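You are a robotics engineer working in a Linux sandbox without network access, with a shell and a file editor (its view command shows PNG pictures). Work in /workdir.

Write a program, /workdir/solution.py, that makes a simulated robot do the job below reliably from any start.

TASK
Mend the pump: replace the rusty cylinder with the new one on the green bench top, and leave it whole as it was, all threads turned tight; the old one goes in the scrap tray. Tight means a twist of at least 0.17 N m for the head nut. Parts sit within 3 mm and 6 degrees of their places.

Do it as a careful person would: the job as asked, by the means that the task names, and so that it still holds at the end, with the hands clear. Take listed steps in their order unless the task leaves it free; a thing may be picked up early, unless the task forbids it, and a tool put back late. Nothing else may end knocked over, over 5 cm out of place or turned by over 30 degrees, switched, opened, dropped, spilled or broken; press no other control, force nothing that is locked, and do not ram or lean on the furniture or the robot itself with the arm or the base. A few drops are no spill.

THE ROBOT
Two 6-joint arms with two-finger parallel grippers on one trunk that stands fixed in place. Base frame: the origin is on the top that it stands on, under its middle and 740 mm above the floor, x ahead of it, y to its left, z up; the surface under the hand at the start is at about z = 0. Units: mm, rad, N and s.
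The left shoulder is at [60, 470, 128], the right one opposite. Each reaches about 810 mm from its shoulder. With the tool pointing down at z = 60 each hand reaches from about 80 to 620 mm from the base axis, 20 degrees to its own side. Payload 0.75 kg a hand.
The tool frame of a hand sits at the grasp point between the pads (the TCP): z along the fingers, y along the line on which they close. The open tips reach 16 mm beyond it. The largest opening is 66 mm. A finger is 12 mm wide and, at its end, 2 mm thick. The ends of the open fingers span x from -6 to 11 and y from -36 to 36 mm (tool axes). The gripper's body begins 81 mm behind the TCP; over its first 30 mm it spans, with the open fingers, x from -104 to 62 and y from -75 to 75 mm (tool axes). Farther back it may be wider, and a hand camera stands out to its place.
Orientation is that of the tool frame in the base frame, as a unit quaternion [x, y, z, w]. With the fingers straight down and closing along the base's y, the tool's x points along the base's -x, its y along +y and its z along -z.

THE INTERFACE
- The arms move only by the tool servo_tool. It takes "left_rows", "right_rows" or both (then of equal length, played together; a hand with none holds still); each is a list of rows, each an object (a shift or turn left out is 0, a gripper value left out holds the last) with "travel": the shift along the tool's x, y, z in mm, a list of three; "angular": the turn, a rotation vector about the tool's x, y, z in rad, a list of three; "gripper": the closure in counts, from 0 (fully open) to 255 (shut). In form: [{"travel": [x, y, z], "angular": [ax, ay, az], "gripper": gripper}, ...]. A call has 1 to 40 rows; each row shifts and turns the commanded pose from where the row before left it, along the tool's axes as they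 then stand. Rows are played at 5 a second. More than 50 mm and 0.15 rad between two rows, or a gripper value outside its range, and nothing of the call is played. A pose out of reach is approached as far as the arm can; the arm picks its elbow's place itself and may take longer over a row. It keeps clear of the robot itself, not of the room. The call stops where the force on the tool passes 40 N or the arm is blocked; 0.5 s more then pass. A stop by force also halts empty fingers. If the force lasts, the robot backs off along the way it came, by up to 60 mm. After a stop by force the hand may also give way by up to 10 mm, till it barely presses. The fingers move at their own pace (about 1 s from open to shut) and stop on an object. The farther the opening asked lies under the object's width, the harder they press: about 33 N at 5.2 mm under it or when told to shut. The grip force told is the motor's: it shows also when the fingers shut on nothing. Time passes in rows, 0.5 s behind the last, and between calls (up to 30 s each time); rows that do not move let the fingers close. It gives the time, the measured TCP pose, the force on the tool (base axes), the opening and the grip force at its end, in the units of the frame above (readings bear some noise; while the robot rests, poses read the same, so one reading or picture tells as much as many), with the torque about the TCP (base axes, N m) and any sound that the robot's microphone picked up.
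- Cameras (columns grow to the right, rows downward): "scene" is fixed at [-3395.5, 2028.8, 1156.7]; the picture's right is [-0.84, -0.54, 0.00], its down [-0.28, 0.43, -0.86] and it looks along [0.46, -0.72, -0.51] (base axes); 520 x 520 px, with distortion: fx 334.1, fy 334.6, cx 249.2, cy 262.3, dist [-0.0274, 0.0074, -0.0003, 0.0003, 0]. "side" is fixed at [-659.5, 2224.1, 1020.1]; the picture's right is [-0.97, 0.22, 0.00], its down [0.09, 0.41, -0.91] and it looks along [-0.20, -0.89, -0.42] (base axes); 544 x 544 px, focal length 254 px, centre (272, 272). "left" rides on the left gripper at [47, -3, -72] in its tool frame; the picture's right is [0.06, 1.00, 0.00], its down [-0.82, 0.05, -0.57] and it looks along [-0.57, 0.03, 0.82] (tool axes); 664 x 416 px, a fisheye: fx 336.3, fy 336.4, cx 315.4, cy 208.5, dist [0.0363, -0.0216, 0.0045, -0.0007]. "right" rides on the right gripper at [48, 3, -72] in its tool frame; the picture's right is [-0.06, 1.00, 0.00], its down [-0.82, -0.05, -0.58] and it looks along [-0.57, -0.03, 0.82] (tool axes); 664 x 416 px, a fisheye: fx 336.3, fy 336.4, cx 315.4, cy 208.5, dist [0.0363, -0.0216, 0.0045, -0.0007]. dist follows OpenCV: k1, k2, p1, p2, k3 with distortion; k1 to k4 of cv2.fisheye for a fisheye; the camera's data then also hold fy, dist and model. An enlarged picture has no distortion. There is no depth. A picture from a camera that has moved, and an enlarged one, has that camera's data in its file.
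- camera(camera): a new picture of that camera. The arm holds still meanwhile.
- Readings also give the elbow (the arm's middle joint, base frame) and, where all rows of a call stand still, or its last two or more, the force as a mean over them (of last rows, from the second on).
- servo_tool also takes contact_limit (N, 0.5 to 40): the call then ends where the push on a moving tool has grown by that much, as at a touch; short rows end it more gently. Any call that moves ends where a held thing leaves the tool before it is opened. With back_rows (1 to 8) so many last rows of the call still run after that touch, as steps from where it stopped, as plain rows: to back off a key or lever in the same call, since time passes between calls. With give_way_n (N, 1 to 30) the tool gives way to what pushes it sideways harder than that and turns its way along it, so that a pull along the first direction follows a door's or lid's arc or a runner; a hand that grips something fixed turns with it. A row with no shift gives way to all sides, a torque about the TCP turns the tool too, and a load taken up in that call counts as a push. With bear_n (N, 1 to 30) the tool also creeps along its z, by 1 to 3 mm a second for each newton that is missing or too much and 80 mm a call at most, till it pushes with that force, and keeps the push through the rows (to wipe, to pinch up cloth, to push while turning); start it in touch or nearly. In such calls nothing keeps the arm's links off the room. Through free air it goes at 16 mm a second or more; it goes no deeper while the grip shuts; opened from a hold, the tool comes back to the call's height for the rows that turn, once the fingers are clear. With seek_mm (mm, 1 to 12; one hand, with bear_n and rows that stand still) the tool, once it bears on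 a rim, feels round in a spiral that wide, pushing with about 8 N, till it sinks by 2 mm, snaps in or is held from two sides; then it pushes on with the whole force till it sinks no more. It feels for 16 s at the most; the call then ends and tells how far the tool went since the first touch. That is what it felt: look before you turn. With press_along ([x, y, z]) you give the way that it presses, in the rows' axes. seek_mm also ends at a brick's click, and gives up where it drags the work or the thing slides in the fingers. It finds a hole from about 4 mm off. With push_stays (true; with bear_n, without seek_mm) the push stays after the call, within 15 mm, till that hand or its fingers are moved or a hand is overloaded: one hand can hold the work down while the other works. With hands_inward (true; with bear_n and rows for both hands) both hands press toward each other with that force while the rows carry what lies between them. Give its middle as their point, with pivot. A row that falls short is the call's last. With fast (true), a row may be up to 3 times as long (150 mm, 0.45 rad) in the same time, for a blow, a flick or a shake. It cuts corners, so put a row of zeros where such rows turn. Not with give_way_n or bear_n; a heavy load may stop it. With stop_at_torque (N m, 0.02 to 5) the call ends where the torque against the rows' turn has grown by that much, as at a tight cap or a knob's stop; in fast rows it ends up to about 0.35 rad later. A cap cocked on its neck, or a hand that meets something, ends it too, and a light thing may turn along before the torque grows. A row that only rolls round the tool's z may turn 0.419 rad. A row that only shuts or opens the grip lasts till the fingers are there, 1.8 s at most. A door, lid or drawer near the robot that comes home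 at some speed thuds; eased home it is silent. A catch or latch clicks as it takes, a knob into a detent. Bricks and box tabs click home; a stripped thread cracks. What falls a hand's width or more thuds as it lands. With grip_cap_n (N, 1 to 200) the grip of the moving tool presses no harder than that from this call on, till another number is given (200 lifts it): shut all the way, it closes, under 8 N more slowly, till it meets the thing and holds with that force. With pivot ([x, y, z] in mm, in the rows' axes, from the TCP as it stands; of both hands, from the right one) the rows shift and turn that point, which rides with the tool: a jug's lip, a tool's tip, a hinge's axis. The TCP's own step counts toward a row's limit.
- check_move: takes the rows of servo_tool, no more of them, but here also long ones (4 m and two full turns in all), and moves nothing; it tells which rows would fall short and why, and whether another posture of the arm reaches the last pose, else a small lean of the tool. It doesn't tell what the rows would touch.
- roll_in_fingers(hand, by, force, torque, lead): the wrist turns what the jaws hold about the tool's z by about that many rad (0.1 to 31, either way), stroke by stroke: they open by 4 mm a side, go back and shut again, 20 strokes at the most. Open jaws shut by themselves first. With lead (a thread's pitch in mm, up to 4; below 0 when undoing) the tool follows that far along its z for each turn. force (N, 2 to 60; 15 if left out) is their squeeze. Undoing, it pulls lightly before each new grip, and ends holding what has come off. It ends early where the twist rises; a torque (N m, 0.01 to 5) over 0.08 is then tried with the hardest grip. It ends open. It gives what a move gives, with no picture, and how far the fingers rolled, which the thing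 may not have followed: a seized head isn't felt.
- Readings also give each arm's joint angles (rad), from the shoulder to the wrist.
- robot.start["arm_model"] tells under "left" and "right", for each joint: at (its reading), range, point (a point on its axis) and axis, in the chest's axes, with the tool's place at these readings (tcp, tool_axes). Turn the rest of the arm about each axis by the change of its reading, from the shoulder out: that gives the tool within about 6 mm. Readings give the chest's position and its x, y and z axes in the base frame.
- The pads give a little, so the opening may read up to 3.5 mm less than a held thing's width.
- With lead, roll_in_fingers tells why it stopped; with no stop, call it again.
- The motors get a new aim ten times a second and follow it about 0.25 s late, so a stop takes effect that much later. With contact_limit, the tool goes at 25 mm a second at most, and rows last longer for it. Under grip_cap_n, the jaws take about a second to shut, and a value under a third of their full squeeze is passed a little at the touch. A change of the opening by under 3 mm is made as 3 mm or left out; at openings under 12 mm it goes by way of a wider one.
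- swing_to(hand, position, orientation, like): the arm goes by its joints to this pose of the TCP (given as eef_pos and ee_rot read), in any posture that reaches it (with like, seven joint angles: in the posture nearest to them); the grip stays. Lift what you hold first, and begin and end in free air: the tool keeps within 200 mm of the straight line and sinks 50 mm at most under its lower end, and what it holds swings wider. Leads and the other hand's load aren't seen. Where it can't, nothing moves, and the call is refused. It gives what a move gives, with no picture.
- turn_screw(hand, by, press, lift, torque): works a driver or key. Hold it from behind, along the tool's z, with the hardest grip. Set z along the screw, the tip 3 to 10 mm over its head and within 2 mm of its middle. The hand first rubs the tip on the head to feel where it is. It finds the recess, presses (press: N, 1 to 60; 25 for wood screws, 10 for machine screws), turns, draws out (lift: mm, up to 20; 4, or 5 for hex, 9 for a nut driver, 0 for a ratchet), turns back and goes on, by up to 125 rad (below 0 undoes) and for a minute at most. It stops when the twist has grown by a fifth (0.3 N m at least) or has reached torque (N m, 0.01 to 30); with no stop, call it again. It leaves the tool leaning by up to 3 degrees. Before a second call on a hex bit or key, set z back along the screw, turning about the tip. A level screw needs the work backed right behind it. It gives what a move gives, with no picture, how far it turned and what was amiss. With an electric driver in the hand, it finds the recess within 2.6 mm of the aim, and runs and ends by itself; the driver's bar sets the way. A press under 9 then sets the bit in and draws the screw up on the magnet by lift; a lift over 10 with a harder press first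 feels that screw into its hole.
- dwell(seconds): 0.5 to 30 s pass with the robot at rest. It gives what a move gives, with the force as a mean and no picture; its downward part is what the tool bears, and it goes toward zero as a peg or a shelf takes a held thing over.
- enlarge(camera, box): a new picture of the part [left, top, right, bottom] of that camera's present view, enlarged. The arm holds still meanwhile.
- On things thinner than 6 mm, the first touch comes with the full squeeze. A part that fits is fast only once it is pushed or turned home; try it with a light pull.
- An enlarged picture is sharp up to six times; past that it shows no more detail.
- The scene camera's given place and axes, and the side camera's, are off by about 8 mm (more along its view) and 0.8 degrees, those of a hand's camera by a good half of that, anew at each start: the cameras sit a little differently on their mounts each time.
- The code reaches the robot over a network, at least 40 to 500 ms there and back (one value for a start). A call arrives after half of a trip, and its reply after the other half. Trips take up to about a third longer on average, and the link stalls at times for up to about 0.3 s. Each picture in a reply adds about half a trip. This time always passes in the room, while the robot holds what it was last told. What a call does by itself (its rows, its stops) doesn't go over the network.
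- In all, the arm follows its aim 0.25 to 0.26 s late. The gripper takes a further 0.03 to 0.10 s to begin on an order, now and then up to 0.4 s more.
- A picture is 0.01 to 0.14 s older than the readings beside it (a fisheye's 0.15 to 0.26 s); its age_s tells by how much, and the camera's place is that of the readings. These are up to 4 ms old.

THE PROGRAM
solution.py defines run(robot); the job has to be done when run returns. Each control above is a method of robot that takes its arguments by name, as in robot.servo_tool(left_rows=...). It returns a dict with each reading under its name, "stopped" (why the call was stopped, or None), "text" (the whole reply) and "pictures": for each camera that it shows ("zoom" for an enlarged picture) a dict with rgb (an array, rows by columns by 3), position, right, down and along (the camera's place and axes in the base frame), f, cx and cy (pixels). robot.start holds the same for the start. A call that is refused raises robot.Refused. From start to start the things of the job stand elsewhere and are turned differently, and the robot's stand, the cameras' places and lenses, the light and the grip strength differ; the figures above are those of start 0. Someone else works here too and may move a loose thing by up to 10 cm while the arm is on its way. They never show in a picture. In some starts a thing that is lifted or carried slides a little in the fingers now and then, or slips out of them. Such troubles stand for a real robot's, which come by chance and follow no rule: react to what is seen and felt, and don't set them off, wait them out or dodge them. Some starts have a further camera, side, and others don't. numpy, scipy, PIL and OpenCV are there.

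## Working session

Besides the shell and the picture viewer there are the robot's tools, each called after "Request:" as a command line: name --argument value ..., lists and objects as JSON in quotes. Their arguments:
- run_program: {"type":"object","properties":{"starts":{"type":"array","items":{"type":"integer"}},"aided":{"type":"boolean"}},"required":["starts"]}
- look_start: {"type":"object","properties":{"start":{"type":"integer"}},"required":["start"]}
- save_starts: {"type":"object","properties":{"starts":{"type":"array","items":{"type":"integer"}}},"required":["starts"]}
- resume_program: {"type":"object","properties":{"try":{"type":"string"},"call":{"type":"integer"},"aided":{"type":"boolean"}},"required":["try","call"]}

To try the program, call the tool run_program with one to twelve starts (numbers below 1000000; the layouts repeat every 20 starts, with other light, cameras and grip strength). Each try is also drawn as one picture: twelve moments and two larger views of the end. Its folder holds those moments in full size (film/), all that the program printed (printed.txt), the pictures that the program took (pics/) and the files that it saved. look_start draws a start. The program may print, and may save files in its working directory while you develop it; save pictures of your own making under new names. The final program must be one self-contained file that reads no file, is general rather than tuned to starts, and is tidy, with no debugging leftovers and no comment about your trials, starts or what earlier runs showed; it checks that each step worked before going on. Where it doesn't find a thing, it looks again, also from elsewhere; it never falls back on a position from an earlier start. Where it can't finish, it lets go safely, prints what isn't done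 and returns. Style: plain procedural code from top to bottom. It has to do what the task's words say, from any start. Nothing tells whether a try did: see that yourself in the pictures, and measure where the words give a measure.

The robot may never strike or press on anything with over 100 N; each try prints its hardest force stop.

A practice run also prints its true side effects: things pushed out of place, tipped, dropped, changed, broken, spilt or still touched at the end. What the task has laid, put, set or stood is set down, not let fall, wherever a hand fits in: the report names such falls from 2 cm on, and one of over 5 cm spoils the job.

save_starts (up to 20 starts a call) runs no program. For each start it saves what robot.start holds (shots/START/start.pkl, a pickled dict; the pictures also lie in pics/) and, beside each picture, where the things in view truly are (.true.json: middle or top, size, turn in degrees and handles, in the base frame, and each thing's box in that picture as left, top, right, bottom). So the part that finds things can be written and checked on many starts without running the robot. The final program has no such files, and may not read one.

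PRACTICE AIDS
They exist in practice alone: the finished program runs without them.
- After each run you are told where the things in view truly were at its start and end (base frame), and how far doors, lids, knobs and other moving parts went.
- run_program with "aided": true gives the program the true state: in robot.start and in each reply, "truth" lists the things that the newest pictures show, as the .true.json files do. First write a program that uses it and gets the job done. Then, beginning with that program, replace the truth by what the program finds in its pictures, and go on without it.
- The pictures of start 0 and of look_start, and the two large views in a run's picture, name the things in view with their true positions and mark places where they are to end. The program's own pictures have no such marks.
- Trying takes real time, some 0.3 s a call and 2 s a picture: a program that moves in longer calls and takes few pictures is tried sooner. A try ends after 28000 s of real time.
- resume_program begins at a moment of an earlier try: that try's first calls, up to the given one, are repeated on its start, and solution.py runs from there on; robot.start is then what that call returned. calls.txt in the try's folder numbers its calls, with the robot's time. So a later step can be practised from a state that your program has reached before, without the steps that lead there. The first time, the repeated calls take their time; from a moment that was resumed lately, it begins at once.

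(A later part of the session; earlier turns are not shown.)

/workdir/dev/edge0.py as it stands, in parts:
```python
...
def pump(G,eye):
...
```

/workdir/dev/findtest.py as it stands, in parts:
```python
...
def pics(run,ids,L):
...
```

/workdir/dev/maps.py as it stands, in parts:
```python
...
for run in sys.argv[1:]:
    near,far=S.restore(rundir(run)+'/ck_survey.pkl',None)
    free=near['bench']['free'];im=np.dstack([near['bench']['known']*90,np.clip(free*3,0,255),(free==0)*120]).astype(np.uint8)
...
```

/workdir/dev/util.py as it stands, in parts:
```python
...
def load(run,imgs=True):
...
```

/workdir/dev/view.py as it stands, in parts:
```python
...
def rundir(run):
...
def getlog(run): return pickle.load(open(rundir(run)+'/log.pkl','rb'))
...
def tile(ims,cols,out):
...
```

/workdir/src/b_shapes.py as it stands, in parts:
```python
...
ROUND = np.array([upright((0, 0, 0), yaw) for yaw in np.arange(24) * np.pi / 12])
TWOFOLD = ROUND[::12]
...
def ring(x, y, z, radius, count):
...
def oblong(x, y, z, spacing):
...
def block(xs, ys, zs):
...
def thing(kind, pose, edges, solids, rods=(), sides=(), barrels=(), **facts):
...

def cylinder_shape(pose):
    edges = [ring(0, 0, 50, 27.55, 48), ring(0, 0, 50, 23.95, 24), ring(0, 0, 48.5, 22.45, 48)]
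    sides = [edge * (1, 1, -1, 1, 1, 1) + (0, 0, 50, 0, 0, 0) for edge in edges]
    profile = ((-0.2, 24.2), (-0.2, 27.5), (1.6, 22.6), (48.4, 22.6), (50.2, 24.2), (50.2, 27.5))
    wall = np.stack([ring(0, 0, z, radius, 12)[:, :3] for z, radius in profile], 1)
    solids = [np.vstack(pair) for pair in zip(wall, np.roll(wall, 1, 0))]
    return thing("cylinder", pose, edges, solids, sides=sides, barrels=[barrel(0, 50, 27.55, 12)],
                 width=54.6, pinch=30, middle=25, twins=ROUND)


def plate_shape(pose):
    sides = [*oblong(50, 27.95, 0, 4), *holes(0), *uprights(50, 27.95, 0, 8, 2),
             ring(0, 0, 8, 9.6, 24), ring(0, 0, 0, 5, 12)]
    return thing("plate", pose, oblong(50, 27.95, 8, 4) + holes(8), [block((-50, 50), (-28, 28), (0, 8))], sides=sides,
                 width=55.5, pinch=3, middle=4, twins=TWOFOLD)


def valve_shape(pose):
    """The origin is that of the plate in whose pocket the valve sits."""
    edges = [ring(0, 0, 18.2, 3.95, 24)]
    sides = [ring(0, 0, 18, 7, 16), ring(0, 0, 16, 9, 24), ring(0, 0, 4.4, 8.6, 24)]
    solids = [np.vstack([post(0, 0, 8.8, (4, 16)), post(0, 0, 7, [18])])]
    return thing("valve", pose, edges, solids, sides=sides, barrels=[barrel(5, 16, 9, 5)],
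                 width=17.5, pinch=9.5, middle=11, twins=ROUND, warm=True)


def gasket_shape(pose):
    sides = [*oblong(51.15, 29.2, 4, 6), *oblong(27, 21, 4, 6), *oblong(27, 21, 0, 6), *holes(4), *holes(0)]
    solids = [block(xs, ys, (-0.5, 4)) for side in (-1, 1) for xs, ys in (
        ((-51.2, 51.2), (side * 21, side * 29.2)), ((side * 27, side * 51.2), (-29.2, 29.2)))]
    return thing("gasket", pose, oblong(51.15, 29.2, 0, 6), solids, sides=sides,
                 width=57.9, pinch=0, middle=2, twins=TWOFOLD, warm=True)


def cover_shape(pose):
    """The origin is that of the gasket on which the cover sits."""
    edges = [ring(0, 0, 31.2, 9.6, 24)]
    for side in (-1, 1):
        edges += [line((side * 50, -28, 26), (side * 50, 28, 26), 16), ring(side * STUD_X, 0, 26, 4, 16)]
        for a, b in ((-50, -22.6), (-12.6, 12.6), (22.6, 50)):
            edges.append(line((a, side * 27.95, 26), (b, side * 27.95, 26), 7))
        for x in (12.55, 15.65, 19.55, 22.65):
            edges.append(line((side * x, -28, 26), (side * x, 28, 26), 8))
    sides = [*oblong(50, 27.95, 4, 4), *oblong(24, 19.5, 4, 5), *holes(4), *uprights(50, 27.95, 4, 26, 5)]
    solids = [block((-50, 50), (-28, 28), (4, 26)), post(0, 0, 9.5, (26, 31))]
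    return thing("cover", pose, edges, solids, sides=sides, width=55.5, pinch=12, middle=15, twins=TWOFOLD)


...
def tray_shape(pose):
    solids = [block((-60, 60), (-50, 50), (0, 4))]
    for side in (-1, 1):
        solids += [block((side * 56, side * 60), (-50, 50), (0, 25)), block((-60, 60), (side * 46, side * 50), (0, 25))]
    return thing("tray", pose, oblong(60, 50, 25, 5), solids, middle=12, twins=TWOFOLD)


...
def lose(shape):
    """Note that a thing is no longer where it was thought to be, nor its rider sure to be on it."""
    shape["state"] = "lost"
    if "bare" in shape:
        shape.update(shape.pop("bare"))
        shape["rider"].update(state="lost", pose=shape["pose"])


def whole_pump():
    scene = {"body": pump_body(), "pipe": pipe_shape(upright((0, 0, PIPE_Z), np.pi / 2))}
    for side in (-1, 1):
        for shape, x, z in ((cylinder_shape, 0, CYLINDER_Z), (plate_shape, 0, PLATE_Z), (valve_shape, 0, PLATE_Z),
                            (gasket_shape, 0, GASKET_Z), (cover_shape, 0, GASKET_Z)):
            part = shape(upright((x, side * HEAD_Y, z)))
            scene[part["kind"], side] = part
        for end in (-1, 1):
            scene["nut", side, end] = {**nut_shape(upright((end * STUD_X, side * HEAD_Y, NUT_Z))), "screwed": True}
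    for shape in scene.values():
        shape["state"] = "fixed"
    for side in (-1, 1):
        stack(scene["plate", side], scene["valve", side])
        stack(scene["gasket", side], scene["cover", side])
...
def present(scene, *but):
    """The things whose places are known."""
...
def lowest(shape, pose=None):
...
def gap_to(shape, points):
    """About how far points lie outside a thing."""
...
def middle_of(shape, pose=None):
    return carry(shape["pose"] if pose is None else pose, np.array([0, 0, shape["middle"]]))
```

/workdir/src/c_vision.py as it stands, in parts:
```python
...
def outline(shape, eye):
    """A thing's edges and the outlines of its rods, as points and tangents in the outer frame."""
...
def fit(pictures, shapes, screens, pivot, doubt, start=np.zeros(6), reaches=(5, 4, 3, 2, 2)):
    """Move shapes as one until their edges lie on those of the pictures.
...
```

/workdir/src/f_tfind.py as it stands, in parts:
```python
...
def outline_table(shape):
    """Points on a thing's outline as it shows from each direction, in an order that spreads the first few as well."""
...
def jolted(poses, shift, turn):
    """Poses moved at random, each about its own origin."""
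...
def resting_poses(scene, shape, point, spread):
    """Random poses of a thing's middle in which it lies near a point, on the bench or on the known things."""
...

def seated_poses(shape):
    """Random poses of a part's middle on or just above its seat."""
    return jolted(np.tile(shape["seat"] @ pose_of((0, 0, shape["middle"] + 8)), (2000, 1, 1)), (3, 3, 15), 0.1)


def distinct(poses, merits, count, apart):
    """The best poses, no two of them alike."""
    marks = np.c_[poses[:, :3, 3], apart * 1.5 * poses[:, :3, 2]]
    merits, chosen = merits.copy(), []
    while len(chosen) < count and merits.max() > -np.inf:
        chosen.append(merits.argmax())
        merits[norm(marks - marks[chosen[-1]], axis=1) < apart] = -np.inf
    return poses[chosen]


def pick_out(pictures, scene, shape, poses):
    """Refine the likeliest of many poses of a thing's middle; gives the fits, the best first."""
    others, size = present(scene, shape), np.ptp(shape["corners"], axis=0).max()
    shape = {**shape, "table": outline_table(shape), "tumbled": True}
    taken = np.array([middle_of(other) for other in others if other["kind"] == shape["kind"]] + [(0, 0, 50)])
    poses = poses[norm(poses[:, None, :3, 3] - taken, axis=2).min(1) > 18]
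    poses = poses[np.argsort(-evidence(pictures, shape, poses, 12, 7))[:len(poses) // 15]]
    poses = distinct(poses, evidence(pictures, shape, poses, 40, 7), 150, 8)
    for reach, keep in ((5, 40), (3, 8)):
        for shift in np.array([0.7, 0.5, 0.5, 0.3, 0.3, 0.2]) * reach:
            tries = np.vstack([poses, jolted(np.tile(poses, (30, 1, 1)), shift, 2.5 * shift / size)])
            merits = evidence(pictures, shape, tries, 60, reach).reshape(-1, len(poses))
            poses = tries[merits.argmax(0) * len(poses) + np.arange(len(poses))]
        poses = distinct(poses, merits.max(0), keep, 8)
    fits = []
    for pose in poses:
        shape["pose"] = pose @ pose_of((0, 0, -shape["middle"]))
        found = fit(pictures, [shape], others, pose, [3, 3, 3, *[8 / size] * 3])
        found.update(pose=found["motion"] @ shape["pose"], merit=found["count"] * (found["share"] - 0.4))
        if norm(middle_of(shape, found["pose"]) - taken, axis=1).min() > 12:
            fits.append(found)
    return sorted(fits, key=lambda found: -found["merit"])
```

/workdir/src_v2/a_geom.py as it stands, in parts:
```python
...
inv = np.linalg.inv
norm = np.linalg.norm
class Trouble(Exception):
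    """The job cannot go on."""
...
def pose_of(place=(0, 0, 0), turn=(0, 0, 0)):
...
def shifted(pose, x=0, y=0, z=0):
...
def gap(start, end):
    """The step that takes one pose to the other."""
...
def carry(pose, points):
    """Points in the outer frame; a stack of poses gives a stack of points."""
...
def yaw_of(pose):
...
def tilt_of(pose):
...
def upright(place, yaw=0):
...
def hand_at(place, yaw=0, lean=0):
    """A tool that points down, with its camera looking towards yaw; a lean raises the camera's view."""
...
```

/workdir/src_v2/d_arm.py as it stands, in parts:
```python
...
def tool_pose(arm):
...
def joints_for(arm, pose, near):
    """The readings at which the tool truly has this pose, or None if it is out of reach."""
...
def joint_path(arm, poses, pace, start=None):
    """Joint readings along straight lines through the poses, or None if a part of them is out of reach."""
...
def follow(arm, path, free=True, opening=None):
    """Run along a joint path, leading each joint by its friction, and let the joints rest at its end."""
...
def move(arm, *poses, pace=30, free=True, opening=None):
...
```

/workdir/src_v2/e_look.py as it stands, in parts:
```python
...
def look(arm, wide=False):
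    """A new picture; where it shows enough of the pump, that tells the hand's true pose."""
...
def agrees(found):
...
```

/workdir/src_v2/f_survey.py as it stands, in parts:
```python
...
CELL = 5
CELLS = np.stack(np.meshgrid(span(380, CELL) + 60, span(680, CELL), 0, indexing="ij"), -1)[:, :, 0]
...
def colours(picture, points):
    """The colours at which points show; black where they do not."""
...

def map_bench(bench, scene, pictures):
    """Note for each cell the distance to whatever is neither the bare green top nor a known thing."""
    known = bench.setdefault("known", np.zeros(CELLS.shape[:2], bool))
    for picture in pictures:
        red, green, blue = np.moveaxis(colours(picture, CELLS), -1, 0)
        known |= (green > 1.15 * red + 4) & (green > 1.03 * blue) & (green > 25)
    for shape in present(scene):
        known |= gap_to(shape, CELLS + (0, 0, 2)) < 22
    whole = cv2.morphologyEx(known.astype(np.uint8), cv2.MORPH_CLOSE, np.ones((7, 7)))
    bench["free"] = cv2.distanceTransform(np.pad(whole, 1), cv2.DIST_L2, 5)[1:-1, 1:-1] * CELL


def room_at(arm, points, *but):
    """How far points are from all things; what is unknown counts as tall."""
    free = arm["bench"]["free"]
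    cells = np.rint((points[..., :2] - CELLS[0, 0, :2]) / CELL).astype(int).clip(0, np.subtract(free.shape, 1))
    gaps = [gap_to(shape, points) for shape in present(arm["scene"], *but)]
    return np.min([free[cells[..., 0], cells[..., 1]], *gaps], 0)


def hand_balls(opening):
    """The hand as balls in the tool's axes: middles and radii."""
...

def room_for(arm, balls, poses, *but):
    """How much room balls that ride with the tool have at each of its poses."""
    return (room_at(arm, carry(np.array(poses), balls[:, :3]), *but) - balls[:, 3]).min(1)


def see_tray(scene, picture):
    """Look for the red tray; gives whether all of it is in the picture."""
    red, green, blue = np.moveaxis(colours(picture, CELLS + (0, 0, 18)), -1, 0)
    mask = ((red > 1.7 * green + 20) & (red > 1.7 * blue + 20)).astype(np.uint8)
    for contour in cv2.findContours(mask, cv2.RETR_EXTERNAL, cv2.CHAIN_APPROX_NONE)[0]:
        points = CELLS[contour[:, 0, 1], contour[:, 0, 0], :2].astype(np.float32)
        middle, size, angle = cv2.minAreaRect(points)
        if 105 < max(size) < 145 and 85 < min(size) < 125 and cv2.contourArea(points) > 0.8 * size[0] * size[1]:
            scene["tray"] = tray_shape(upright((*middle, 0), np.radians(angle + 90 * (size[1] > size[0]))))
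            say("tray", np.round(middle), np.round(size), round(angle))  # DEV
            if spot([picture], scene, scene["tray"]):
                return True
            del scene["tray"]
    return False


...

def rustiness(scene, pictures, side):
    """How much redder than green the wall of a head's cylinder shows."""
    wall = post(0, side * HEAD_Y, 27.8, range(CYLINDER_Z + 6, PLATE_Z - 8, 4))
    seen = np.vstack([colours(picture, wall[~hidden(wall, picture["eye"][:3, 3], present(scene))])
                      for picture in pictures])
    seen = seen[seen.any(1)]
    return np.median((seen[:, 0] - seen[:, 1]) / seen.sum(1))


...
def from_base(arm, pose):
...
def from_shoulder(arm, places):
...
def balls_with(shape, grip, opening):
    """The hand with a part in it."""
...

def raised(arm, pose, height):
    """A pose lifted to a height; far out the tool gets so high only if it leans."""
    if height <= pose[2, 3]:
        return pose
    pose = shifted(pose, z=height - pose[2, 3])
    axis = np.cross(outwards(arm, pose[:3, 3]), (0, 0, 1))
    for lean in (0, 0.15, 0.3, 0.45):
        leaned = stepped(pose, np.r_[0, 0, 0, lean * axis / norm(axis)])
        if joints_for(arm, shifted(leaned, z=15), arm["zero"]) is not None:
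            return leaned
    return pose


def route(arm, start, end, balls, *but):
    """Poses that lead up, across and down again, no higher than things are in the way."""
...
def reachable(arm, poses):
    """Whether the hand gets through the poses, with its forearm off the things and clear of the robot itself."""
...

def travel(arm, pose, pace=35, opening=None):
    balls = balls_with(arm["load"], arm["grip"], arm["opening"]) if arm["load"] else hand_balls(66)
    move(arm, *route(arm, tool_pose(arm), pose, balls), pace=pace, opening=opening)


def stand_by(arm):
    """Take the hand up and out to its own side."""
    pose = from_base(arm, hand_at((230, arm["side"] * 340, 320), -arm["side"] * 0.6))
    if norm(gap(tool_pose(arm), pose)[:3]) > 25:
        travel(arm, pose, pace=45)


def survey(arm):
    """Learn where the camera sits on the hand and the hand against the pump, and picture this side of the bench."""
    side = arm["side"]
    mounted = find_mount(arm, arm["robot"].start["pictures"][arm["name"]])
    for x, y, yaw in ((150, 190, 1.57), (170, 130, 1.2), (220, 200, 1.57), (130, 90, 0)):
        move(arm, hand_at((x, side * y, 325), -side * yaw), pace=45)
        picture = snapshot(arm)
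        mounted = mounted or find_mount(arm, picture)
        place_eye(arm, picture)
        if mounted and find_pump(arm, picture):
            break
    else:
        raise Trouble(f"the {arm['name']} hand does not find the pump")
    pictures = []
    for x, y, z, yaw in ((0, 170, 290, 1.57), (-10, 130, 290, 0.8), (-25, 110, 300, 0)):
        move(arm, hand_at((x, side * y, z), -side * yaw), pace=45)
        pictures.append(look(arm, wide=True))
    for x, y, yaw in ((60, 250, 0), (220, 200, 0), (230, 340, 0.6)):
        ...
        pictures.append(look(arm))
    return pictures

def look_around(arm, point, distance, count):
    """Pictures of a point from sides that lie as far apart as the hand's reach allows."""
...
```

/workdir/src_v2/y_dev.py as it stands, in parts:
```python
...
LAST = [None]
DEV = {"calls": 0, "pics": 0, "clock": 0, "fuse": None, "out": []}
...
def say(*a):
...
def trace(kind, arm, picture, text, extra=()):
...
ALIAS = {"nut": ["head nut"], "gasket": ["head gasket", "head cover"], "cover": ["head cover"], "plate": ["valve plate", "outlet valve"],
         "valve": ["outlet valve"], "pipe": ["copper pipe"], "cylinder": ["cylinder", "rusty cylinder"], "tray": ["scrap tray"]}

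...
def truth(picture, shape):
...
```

View /workdir/v/a.png

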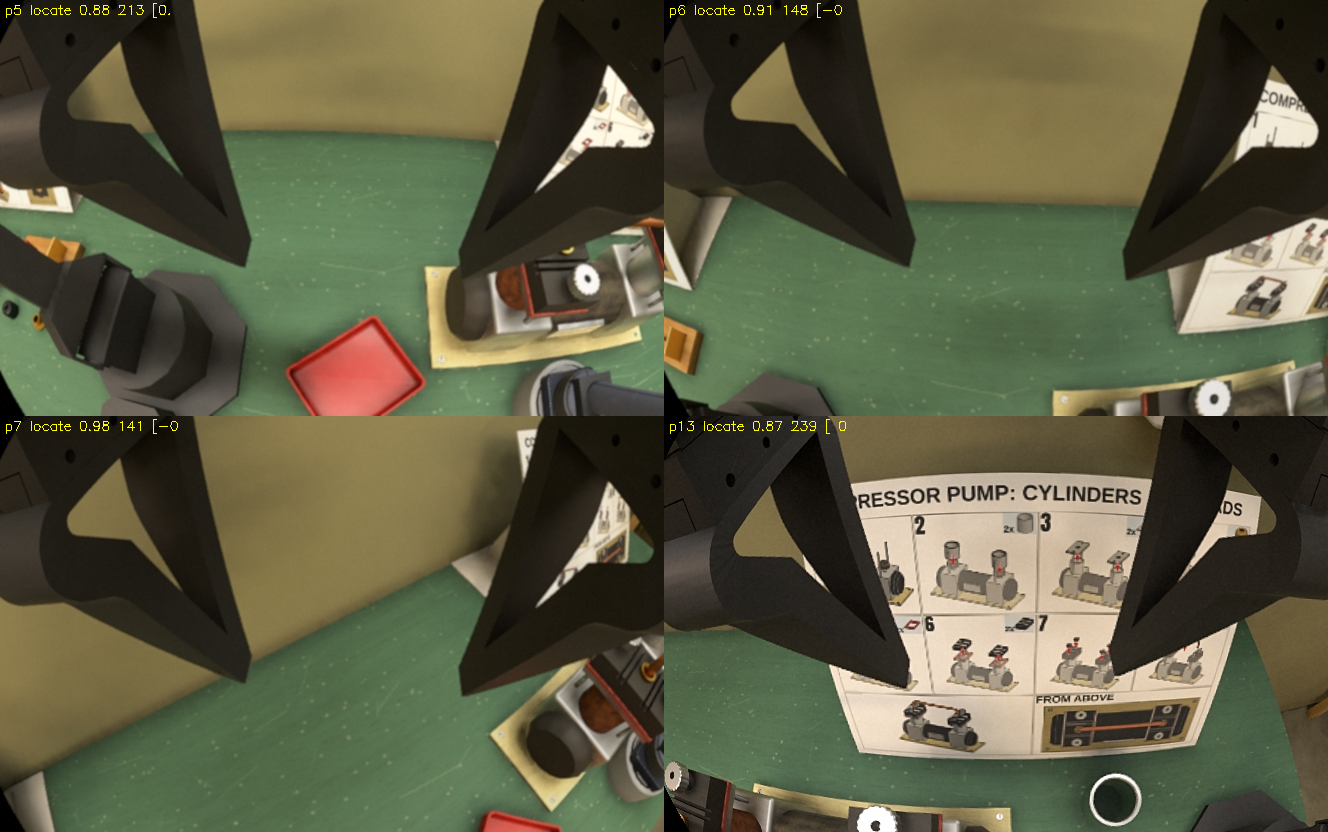

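```bash
cd /workdir; python3 - <<'E'
p='src/b_shapes.py';s=open(p).read()
s=s.replace('width=54.6, pinch=30, middle=25, twins=ROUND)','width=54.6, pinch=30, middle=25, twins=ROUND, reversible=True)')
s=s.replace('''ring(0, 0, 8, 9.6, 24), ring(0, 0, 0, 5, 12)]''','''ring(0, 0, 8, 9.6, 36), ring(0, 0, 0, 5, 12)]''')
s=s.replace('width=55.5, pinch=3, middle=4, twins=TWOFOLD)','width=55.5, thickness=7, pinch=3, middle=4, twins=TWOFOLD)')
s=s.replace('width=17.5, pinch=9.5, middle=11, twins=ROUND, warm=True)','width=17.5, thickness=13, pinch=9.5, middle=11, twins=ROUND, warm=True)')
s=s.replace('width=57.9, pinch=0, middle=2, twins=TWOFOLD, warm=True)','width=57.9, thickness=3, pinch=0, middle=2, twins=TWOFOLD, warm=True, reversible=True)')
s=s.replace('sides=sides, width=55.5, pinch=12, middle=15, twins=TWOFOLD)','sides=sides,\n                 width=55.5, thickness=21.5, pinch=12, middle=15, twins=TWOFOLD)')
s=s.replace('''    return thing("tray", pose, oblong(60, 50, 25, 5), solids, middle=12, twins=TWOFOLD)''','''    return thing("tray", pose, oblong(60, 50, 25, 4), solids, middle=12, twins=TWOFOLD, warm=True, rough=1.0)''')
s=s.replace('''        shape["rider"].update(state="lost", pose=shape["pose"])
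''','''        shape["rider"].update(state="lost", pose=shape["pose"])


def come_to_rest(shape, within):
    """Note whether a thing stands upright or has fallen over, and take the plainest of its like poses."""
    pose, down, is_round = shape["pose"], pose_of((0, 0, -shape["middle"])), shape["twins"] is ROUND
    if "reversible" in shape and pose[2, 2] < 0:
        pose = pose @ inv(down) @ pose_of(turn=(np.pi, 0, 0)) @ down
    shape["tumbled"] = tilt_of(pose) > within
    if not shape["tumbled"]:
        pose = upright(middle_of(shape, pose), 0 if is_round else yaw_of(pose)) @ down
        pose = shifted(pose, z=-lowest(shape, pose) * (abs(lowest(shape, pose)) < 3.5))
    elif is_round:
        pose = pose @ upright((0, 0, 0), np.arctan2(pose[2, 1], pose[2, 0]))
    shape["pose"] = pose
'''.replace('shape["twins"] is ROUND','len(shape["twins"]) == len(ROUND)'))
s=s.replace('''    return carry(shape["pose"] if pose is None else pose, np.array([0, 0, shape["middle"]]))
''','''    return carry(shape["pose"] if pose is None else pose, np.array([0, 0, shape["middle"]]))


def seated(shape):
    """Whether a part sits in its place on the pump."""
    miss = shape["pose"][:3, 3] - shape["seat"][:3, 3]
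    turned = abs(np.sin(yaw_of(shape["pose"]) - yaw_of(shape["seat"]))) > 0.07 and len(shape["twins"]) < len(ROUND)
    return shape["state"] != "lost" and norm(miss) < 3 and tilt_of(shape["pose"]) < 0.06 and not turned
''')
open(p,'w').write(s)

p='src/f_survey.py';s=open(p).read()
a=s.index('def map_bench');b=s.index('def room_at')
s=s[:a]+'''def greenness(picture):
    """How much greener than red each cell of the bench shows."""
    red, green, blue = np.moveaxis(colours(picture, CELLS), -1, 0)
    return green / (red + 1) * (green > 1.03 * blue) * (green > 30)


def map_bench(arm, pictures):
    """Note the cells that show bare, and for each cell the distance to whatever is neither bare nor a known thing."""
    bench, greens = arm["bench"], np.array([greenness(picture) for picture in pictures])
    if "green" not in arm:
        arm["green"] = np.percentile(greens[greens > 0], 85)
    bench["bare"] |= (greens > 0.88 * arm["green"]).any(0)
    whole = cv2.morphologyEx(bench["bare"].astype(np.uint8), cv2.MORPH_CLOSE, np.ones((7, 7)))
    rear = np.argmax(whole.sum(1) * CELL > 250)
    whole[:rear + 2] = np.abs(CELLS[0, :, 1] - from_base(arm, np.eye(4))[1, 3]) > 90
    bench["free"] = cv2.distanceTransform(np.pad(whole, 1), cv2.DIST_L2, 5)[1:-1, 1:-1] * CELL
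    bench["places"] = CELLS[rear + 10::3, ::3].reshape(-1, 3)


'''+s[b:]
a=s.index('def see_tray');b=s.index('def rustiness')
s=s[:a]+s[b:]
s=s.replace('''def room_for(arm, balls, poses, *but):''','''def headroom(balls, poses):
    """How far above the bench balls that ride with the tool are at each of its poses."""
    return (carry(poses, balls[:, :3])[..., 2] - 1.15 * balls[:, 3]).min(-1)


def room_for(arm, balls, poses, *but):''')
s=s.replace('''def raised(arm''','''def balls_of(arm):
    return balls_with(arm["load"], arm["grip"], arm["opening"]) if arm["load"] else hand_balls(66)


def raised(arm''')
a=s.index('def travel(');b=s.index('def survey')
s=s[:a]+'''def travel(arm, pose, pace=35, opening=None):
    move(arm, *route(arm, tool_pose(arm), pose, balls_of(arm)), pace=pace, opening=opening)


def stand_by(arm):
    """Take the hand up and out to its own side; where no straight way leads there, go by the joints."""
    pose = from_base(arm, hand_at((230, arm["side"] * 340, 320), -arm["side"] * 0.6))
    if norm(gap(tool_pose(arm), pose)[:3]) > 25:
        way = route(arm, tool_pose(arm), pose, balls_of(arm))
        path = joint_path(arm, way, 45)
        if path is None:
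            path = joint_path(arm, way[:1], 30) or [arm["joints"]]
            path += list(np.linspace(path[-1], joints_for(arm, pose, arm["zero"]), 30))
        follow(arm, path)


'''+s[b:]
a=s.index('def look_around')
s=s[:a]+'''def look_around(arms, point, distances, count):
    """Pictures of a point from sides that lie as far apart as the hands' reach allows."""
    pictures = []
    for arm in sorted(arms, key=lambda arm: from_shoulder(arm, point)):
        poses = np.vstack([pose_of(point) @ ROUND[::2] @ hand_at((0, 0, 0), 0, lean)
                           @ pose_of(-carry(arm["mount"], np.array([0, -0.22, 1]) * distance))
                           for distance in distances for lean in (-0.15, 0.1, 0.4, 0.7)])
        eyes = (poses @ arm["mount"])[:, :3, 3]
        blind = room_at(arm, np.linspace(point, eyes, 24)[2:]).min(0) <= 0
        worth = (room_for(arm, balls_of(arm), poses) > 20) * (1 - 0.7 * blind) * np.repeat([1, 0.7], len(poses) // 2)
        apart = 400 - 0.1 * norm(poses[:, :3, 3] - tool_pose(arm)[:3, 3], axis=1)
        while len(pictures) < count and (apart * worth > 20).any():
            index = (apart * worth).argmax()
            worth[index] = 0
            if joints_for(arm, poses[index], arm["zero"]) is not None:
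                stand_by(arm["other"])
                if reachable(arm, route(arm, tool_pose(arm), poses[index], balls_of(arm))):
                    travel(arm, poses[index], 45, None if arm["load"] else 66)
                    pictures.append(look(arm))
                    map_bench(arm, pictures[-1:])
                    apart = np.minimum(apart, norm(eyes - eyes[index], axis=1))
    return pictures


'''
open(p,'w').write(s)

p='src/f_tfind.py';s=open(p).read()
a=s.index('def seated_poses');b=s.index('def distinct')
s=s[:a]+'''def poses_about(shape, pose, shift, turn):
    """Random poses of a thing's middle round a pose of the thing."""
    return jolted(np.tile(pose @ pose_of((0, 0, shape["middle"])), (2000, 1, 1)), shift, turn)


def vacant(scene, shape, middles):
    """Whether a thing's middle can be at these places, for all that is known of the other things."""
    others = present(scene, shape)
    inside = np.any([gap_to(other, middles) < 0 for other in others], 0)
    inside &= norm(middles - middle_of(shape, shape["seat"]), axis=1) > 8
    return ~np.any([inside, *(norm(middles - middle_of(other), axis=1) < 15
                              for other in others if other["kind"] == shape["kind"])], 0)


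'''+s[b:]
s=s.replace('''    others, size = present(scene, shape), np.ptp(shape["corners"], axis=0).max()
    shape = {**shape, "table": outline_table(shape), "tumbled": True}
    taken = np.array([middle_of(other) for other in others if other["kind"] == shape["kind"]] + [(0, 0, 50)])
    poses = poses[norm(poses[:, None, :3, 3] - taken, axis=2).min(1) > 18]
    poses = poses[np.argsort''','''    size, poses = np.ptp(shape["corners"], axis=0).max(), poses[vacant(scene, shape, poses[:, :3, 3])]
    shape = {**shape, "table": outline_table(shape), "tumbled": True}
    poses = poses[np.argsort''')
s=s.replace('''fit(pictures, [shape], others, pose,''','''fit(pictures, [shape], present(scene), pose,''')
s=s.replace('''        if norm(middle_of(shape, found["pose"]) - taken, axis=1).min() > 12:
''','''        found["part"] = found["count"] / len(outline(shape, pictures[0]["eye"][:3, 3])) / len(pictures)
        if vacant(scene, shape, middle_of(shape, found["pose"])[None]) and lowest(shape, found["pose"]) > -9:
''')
s=s.replace('''    """Refine the likeliest of many poses of a thing's middle; gives the fits, the best first."""''','''    """Refine the likeliest of many poses of a lost thing's middle; gives the fits, the best first."""''')
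s+='''def look_closely(arms, shape, pose, pictures):
    """Check from near by whether a lost thing lies about at a pose, and note how it lies."""
    scene, middle = arms[0]["scene"], middle_of(shape, pose)
    near = look_around(arms, middle, (230, 300), 3)
    poses = np.vstack([resting_poses(scene, shape, middle, 8), poses_about(shape, pose, 3, 0.08)])
    for found in pick_out(near if len(near) > 1 else near + pictures, scene, shape, poses)[:1]:
        say("closely", shape["kind"], len(near), f"{found['share']:.2f} {found['part']:.2f}", middle_of(shape, found["pose"]).round(), round(np.degrees(tilt_of(found["pose"]))))  # DEV
        truth(LAST[0], shape)  # DEV
        if found["share"] > 0.55 and found["part"] > 0.22:
            shape.update(pose=found["pose"], state="loose")
            come_to_rest(shape, 0.11)
            trace("found", DEV["arm"], (near or pictures)[-1], "", [shape])  # DEV
    return shape["state"] == "loose"


def hunt(arms, shape, point):
    """Search the bench and the pump round a point for a lost thing; gives whether it is found."""
    scene, tried = arms[0]["scene"], []
    pictures = look_around(arms, point * (1, 1, 0.3), (400, 320), 4)
    poses = np.vstack([resting_poses(scene, shape, point, 220), poses_about(shape, shape["seat"], (3, 3, 20), 0.1),
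                       poses_about(shape, shifted(shape["pose"], z=-30), (15, 15, 30), 0.15)])
    for guess in pick_out(pictures, scene, shape, poses) if pictures else []:
        middle = middle_of(shape, guess["pose"])
        say("  guess", shape["kind"], len(pictures), f"{guess['share']:.2f} {guess['part']:.2f}", middle.round(), round(np.degrees(tilt_of(guess["pose"]))))  # DEV
        if len(tried) < 3 and guess["share"] > 0.5 and all(norm(middle - other) > 25 for other in tried):
            tried.append(middle)
            if look_closely(arms, shape, guess["pose"], pictures):
                return True
    return False


def hunt_everywhere(arms, shape):
    """Search all parts of the bench for a lost thing, the nearest first."""
    points = carry(from_base(arms[0], np.eye(4)), block((0, 290), (-270, 0, 270), [0]))
    for point in sorted(points, key=lambda point: norm(point - middle_of(shape))):
        if hunt(arms, shape, point):
            return
    raise Trouble(f"the {shape['kind']} is not found")


def see_standing(scene, pictures, shape):
    """Search pictures of the whole bench for a thing that stands upright on it."""
    places = np.repeat(CELLS[np.abs(CELLS[..., 1]) < 520], 8 if len(shape["twins"]) < len(ROUND) else 1, 0)
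    poses = np.tile(pose_of((0, 0, shape["middle"])), (len(places), 1, 1))
    poses[:, :3, 3] += places
    for found in pick_out(pictures, scene, shape, jolted(poses, 0, (0, 0, 9))):
        say("  standing", shape["kind"], f"{found['share']:.2f} {found['count']}", middle_of(shape, found["pose"]).round(), round(np.degrees(tilt_of(found["pose"]))))  # DEV
        shape["pose"] = found["pose"]
        come_to_rest(shape, 0.2)
        if agrees(found) and not shape["tumbled"] and abs(lowest(shape)) < 15:
            shape.update(state="loose", pose=shifted(shape["pose"], z=-lowest(shape)))
            return


'''
open(p,'w').write(s)
E
cat > dev/standtest.py <<'E'
from findtest import *
import json
for run in sys.argv[1:]:
    L=getlog(run);ids=[d['pic'] for d in L if d['kind']=='locate'][:12];P,_=pics(run,ids,L);scene=S.whole_pump()
    tr={x['name']:x for d in L[:200] if d.get('truth') for x in (d['truth'] if isinstance(d['truth'],list) else d['truth']['things'])}
    st=pickle.Unpickler(open(rundir(run)+'/ck_survey.pkl','rb'));st.persistent_load=lambda i:None;org=st.load()[1]
    out=[]
    for name,shape in (('scrap tray',S.tray_shape(np.eye(4))),('cylinder',S.cylinder_shape(scene['cylinder',1]['seat']))):
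        shape['state']='lost';S.DEV['out'].clear();t=time.time();S.see_standing(scene,P,shape)
        cs=[np.subtract(x['centre'],org) for d in L[:120] if d.get('truth') for x in d['truth'] if x['name']==name and x['centre'][2]<60]
        out.append(f"{time.time()-t:.0f}s {len(S.DEV['out'])} {S.DEV['out'][-1][19:]} {shape['state']} err {(shape['pose'][:2,3]-cs[0][:2]).round() if cs else None}")
    print(run,*out,sep=' | ',flush=True)
E
./build.sh dev/empty.py; cd dev; export OMP_NUM_THREADS=1 OPENBLAS_NUM_THREADS=1; (python3 standtest.py $(ls ../runs | grep -E '^(017|018)') > /tmp/a.txt 2>&1 &  python3 standtest.py $(ls ../runs | grep -E '^(022|023)') > /tmp/b.txt 2>&1; wait); cat /tmp/a.txt /tmp/b.txt
```

```text
017_start22 | 12s 1 ray 0.94 516 [-35. 293.  10.] 2 loose err [ 1. -0.] | 7s 1 ylinder 0.76 347 [ -61. -256.   25.] 0 loose err [0. 0.]
017_start23 | 12s 1 ray 0.98 426 [-79. 257.  10.] 1 loose err None | 7s 1 ylinder 0.62 484 [  62. -276.   26.] 1 loose err [-0.  1.]
017_start24 | 11s 1 ray 0.96 387 [-14. 302.  11.] 1 loose err [-0. -0.] | 7s 1 ylinder 0.60 381 [  39. -278.   26.] 0 loose err [-0. -0.]
017_start25 | 11s 1 ray 0.96 759 [148. 260.  10.] 1 loose err [-0. -1.] | 6s 1 ylinder 0.62 211 [ -33. -307.   25.] 1 loose err [1. 0.]
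018_start26 | 10s 1 ray 0.95 741 [181. 109.  10.] 1 loose err [ 1. -1.] | 6s 1 ylinder 0.68 506 [  36. -257.   26.] 1 loose err [-0.  0.]
018_start27 | 11s 1 ray 0.98 459 [ 53. 305.  11.] 1 loose err [-0. -1.] | 6s 1 ylinder 0.69 234 [  -5. -314.   26.] 0 loose err [-0. -0.]
018_start28 | 11s 1 ray 0.98 785 [126. 220.  11.] 1 loose err [ 1. -0.] | 7s 1 ylinder 0.71 497 [  32. -243.   26.] 1 loose err [1. 0.]
018_start29 | 11s 1 ray 0.97 778 [117. 251.  10.] 1 loose err [ 1. -0.] | 6s 5 ylinder 0.15 132 [ 34. 180.  30.] 38 lost err [182. 437.]
018_start30 | 12s 1 ray 0.94 371 [-17. 299.  10.] 3 loose err [ 0. -1.] | 7s 1 ylinder 0.67 266 [ -29. -268.   25.] 1 loose err [ 0. -0.]
018_start31 | 11s 1 ray 0.97 463 [-89. 259.  11.] 1 loose err [-0. -0.] | 6s 1 ylinder 0.70 321 [  28. -291.   27.] 1 loose err [-0.  0.]
018_start32 | 11s 1 ray 0.94 815 [133. 229.  10.] 1 loose err [ 1. -1.] | 7s 1 ylinder 0.71 261 [ -47. -335.   25.] 0 loose err [-0. -0.]
018_start33 | 12s 1 ray 0.93 509 [-39. 272.  10.] 2 loose err [ 1. -0.] | 6s 1 ylinder 0.72 377 [-121. -194.   25.] 0 loose err [-0. -0.]
022_start60 | 12s 1 ray 0.96 814 [143. 236.  10.] 1 loose err [ 1. -1.] | 7s 1 ylinder 0.74 917 [182. 104.  25.] 0 loose err [-0. -0.]
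022_start61 | 12s 1 ray 0.97 572 [ 88. 287.  10.] 2 loose err [ 0. -0.] | 7s 1 ylinder 0.67 490 [  54. -249.   25.] 0 loose err [-0.  0.]
022_start74 | 11s 1 ray 0.98 913 [158. 186.  11.] 1 loose err [0. 0.] | 7s 1 ylinder 0.72 264 [ -55. -285.   25.] 0 loose err [ 0. -0.]
022_start75 | 11s 1 ray 0.95 496 [ 43. 294.  11.] 1 loose err [1. 0.] | 6s 1 ylinder 0.68 299 [  -6. -252.   26.] 0 loose err [ 0. -0.]
022_start76 | 10s 1 ray 0.93 521 [  5. 284.   9.] 1 loose err [1. 1.] | 7s 1 ylinder 0.72 865 [122. 177.  25.] 0 loose err [ 0. -0.]
022_start77 | 11s 1 ray 0.94 600 [ 69. 263.  11.] 2 loose err [-0. -1.] | 6s 1 ylinder 0.72 563 [121.  25.  25.] 1 loose err [-0. -0.]
023_start62 | 10s 1 ray 0.93 487 [-36. 293.  12.] 1 loose err [ 0. -0.] | 7s 1 ylinder 0.70 350 [ -61. -255.   25.] 0 loose err [0. 1.]
Traceback (most recent call last):
  File "/workdir/dev/standtest.py", line 6, in <module>
    st=pickle.Unpickler(open(rundir(run)+'/ck_survey.pkl','rb'));st.persistent_load=lambda i:None;org=st.load()[1]
                        ~~~~^^^^^^^^^^^^^^^^^^^^^^^^^^^^^^^^^^^
FileNotFoundError: [Errno 2] No such file or directory: '/workdir/runs/023_start63/ck_survey.pkl'
```

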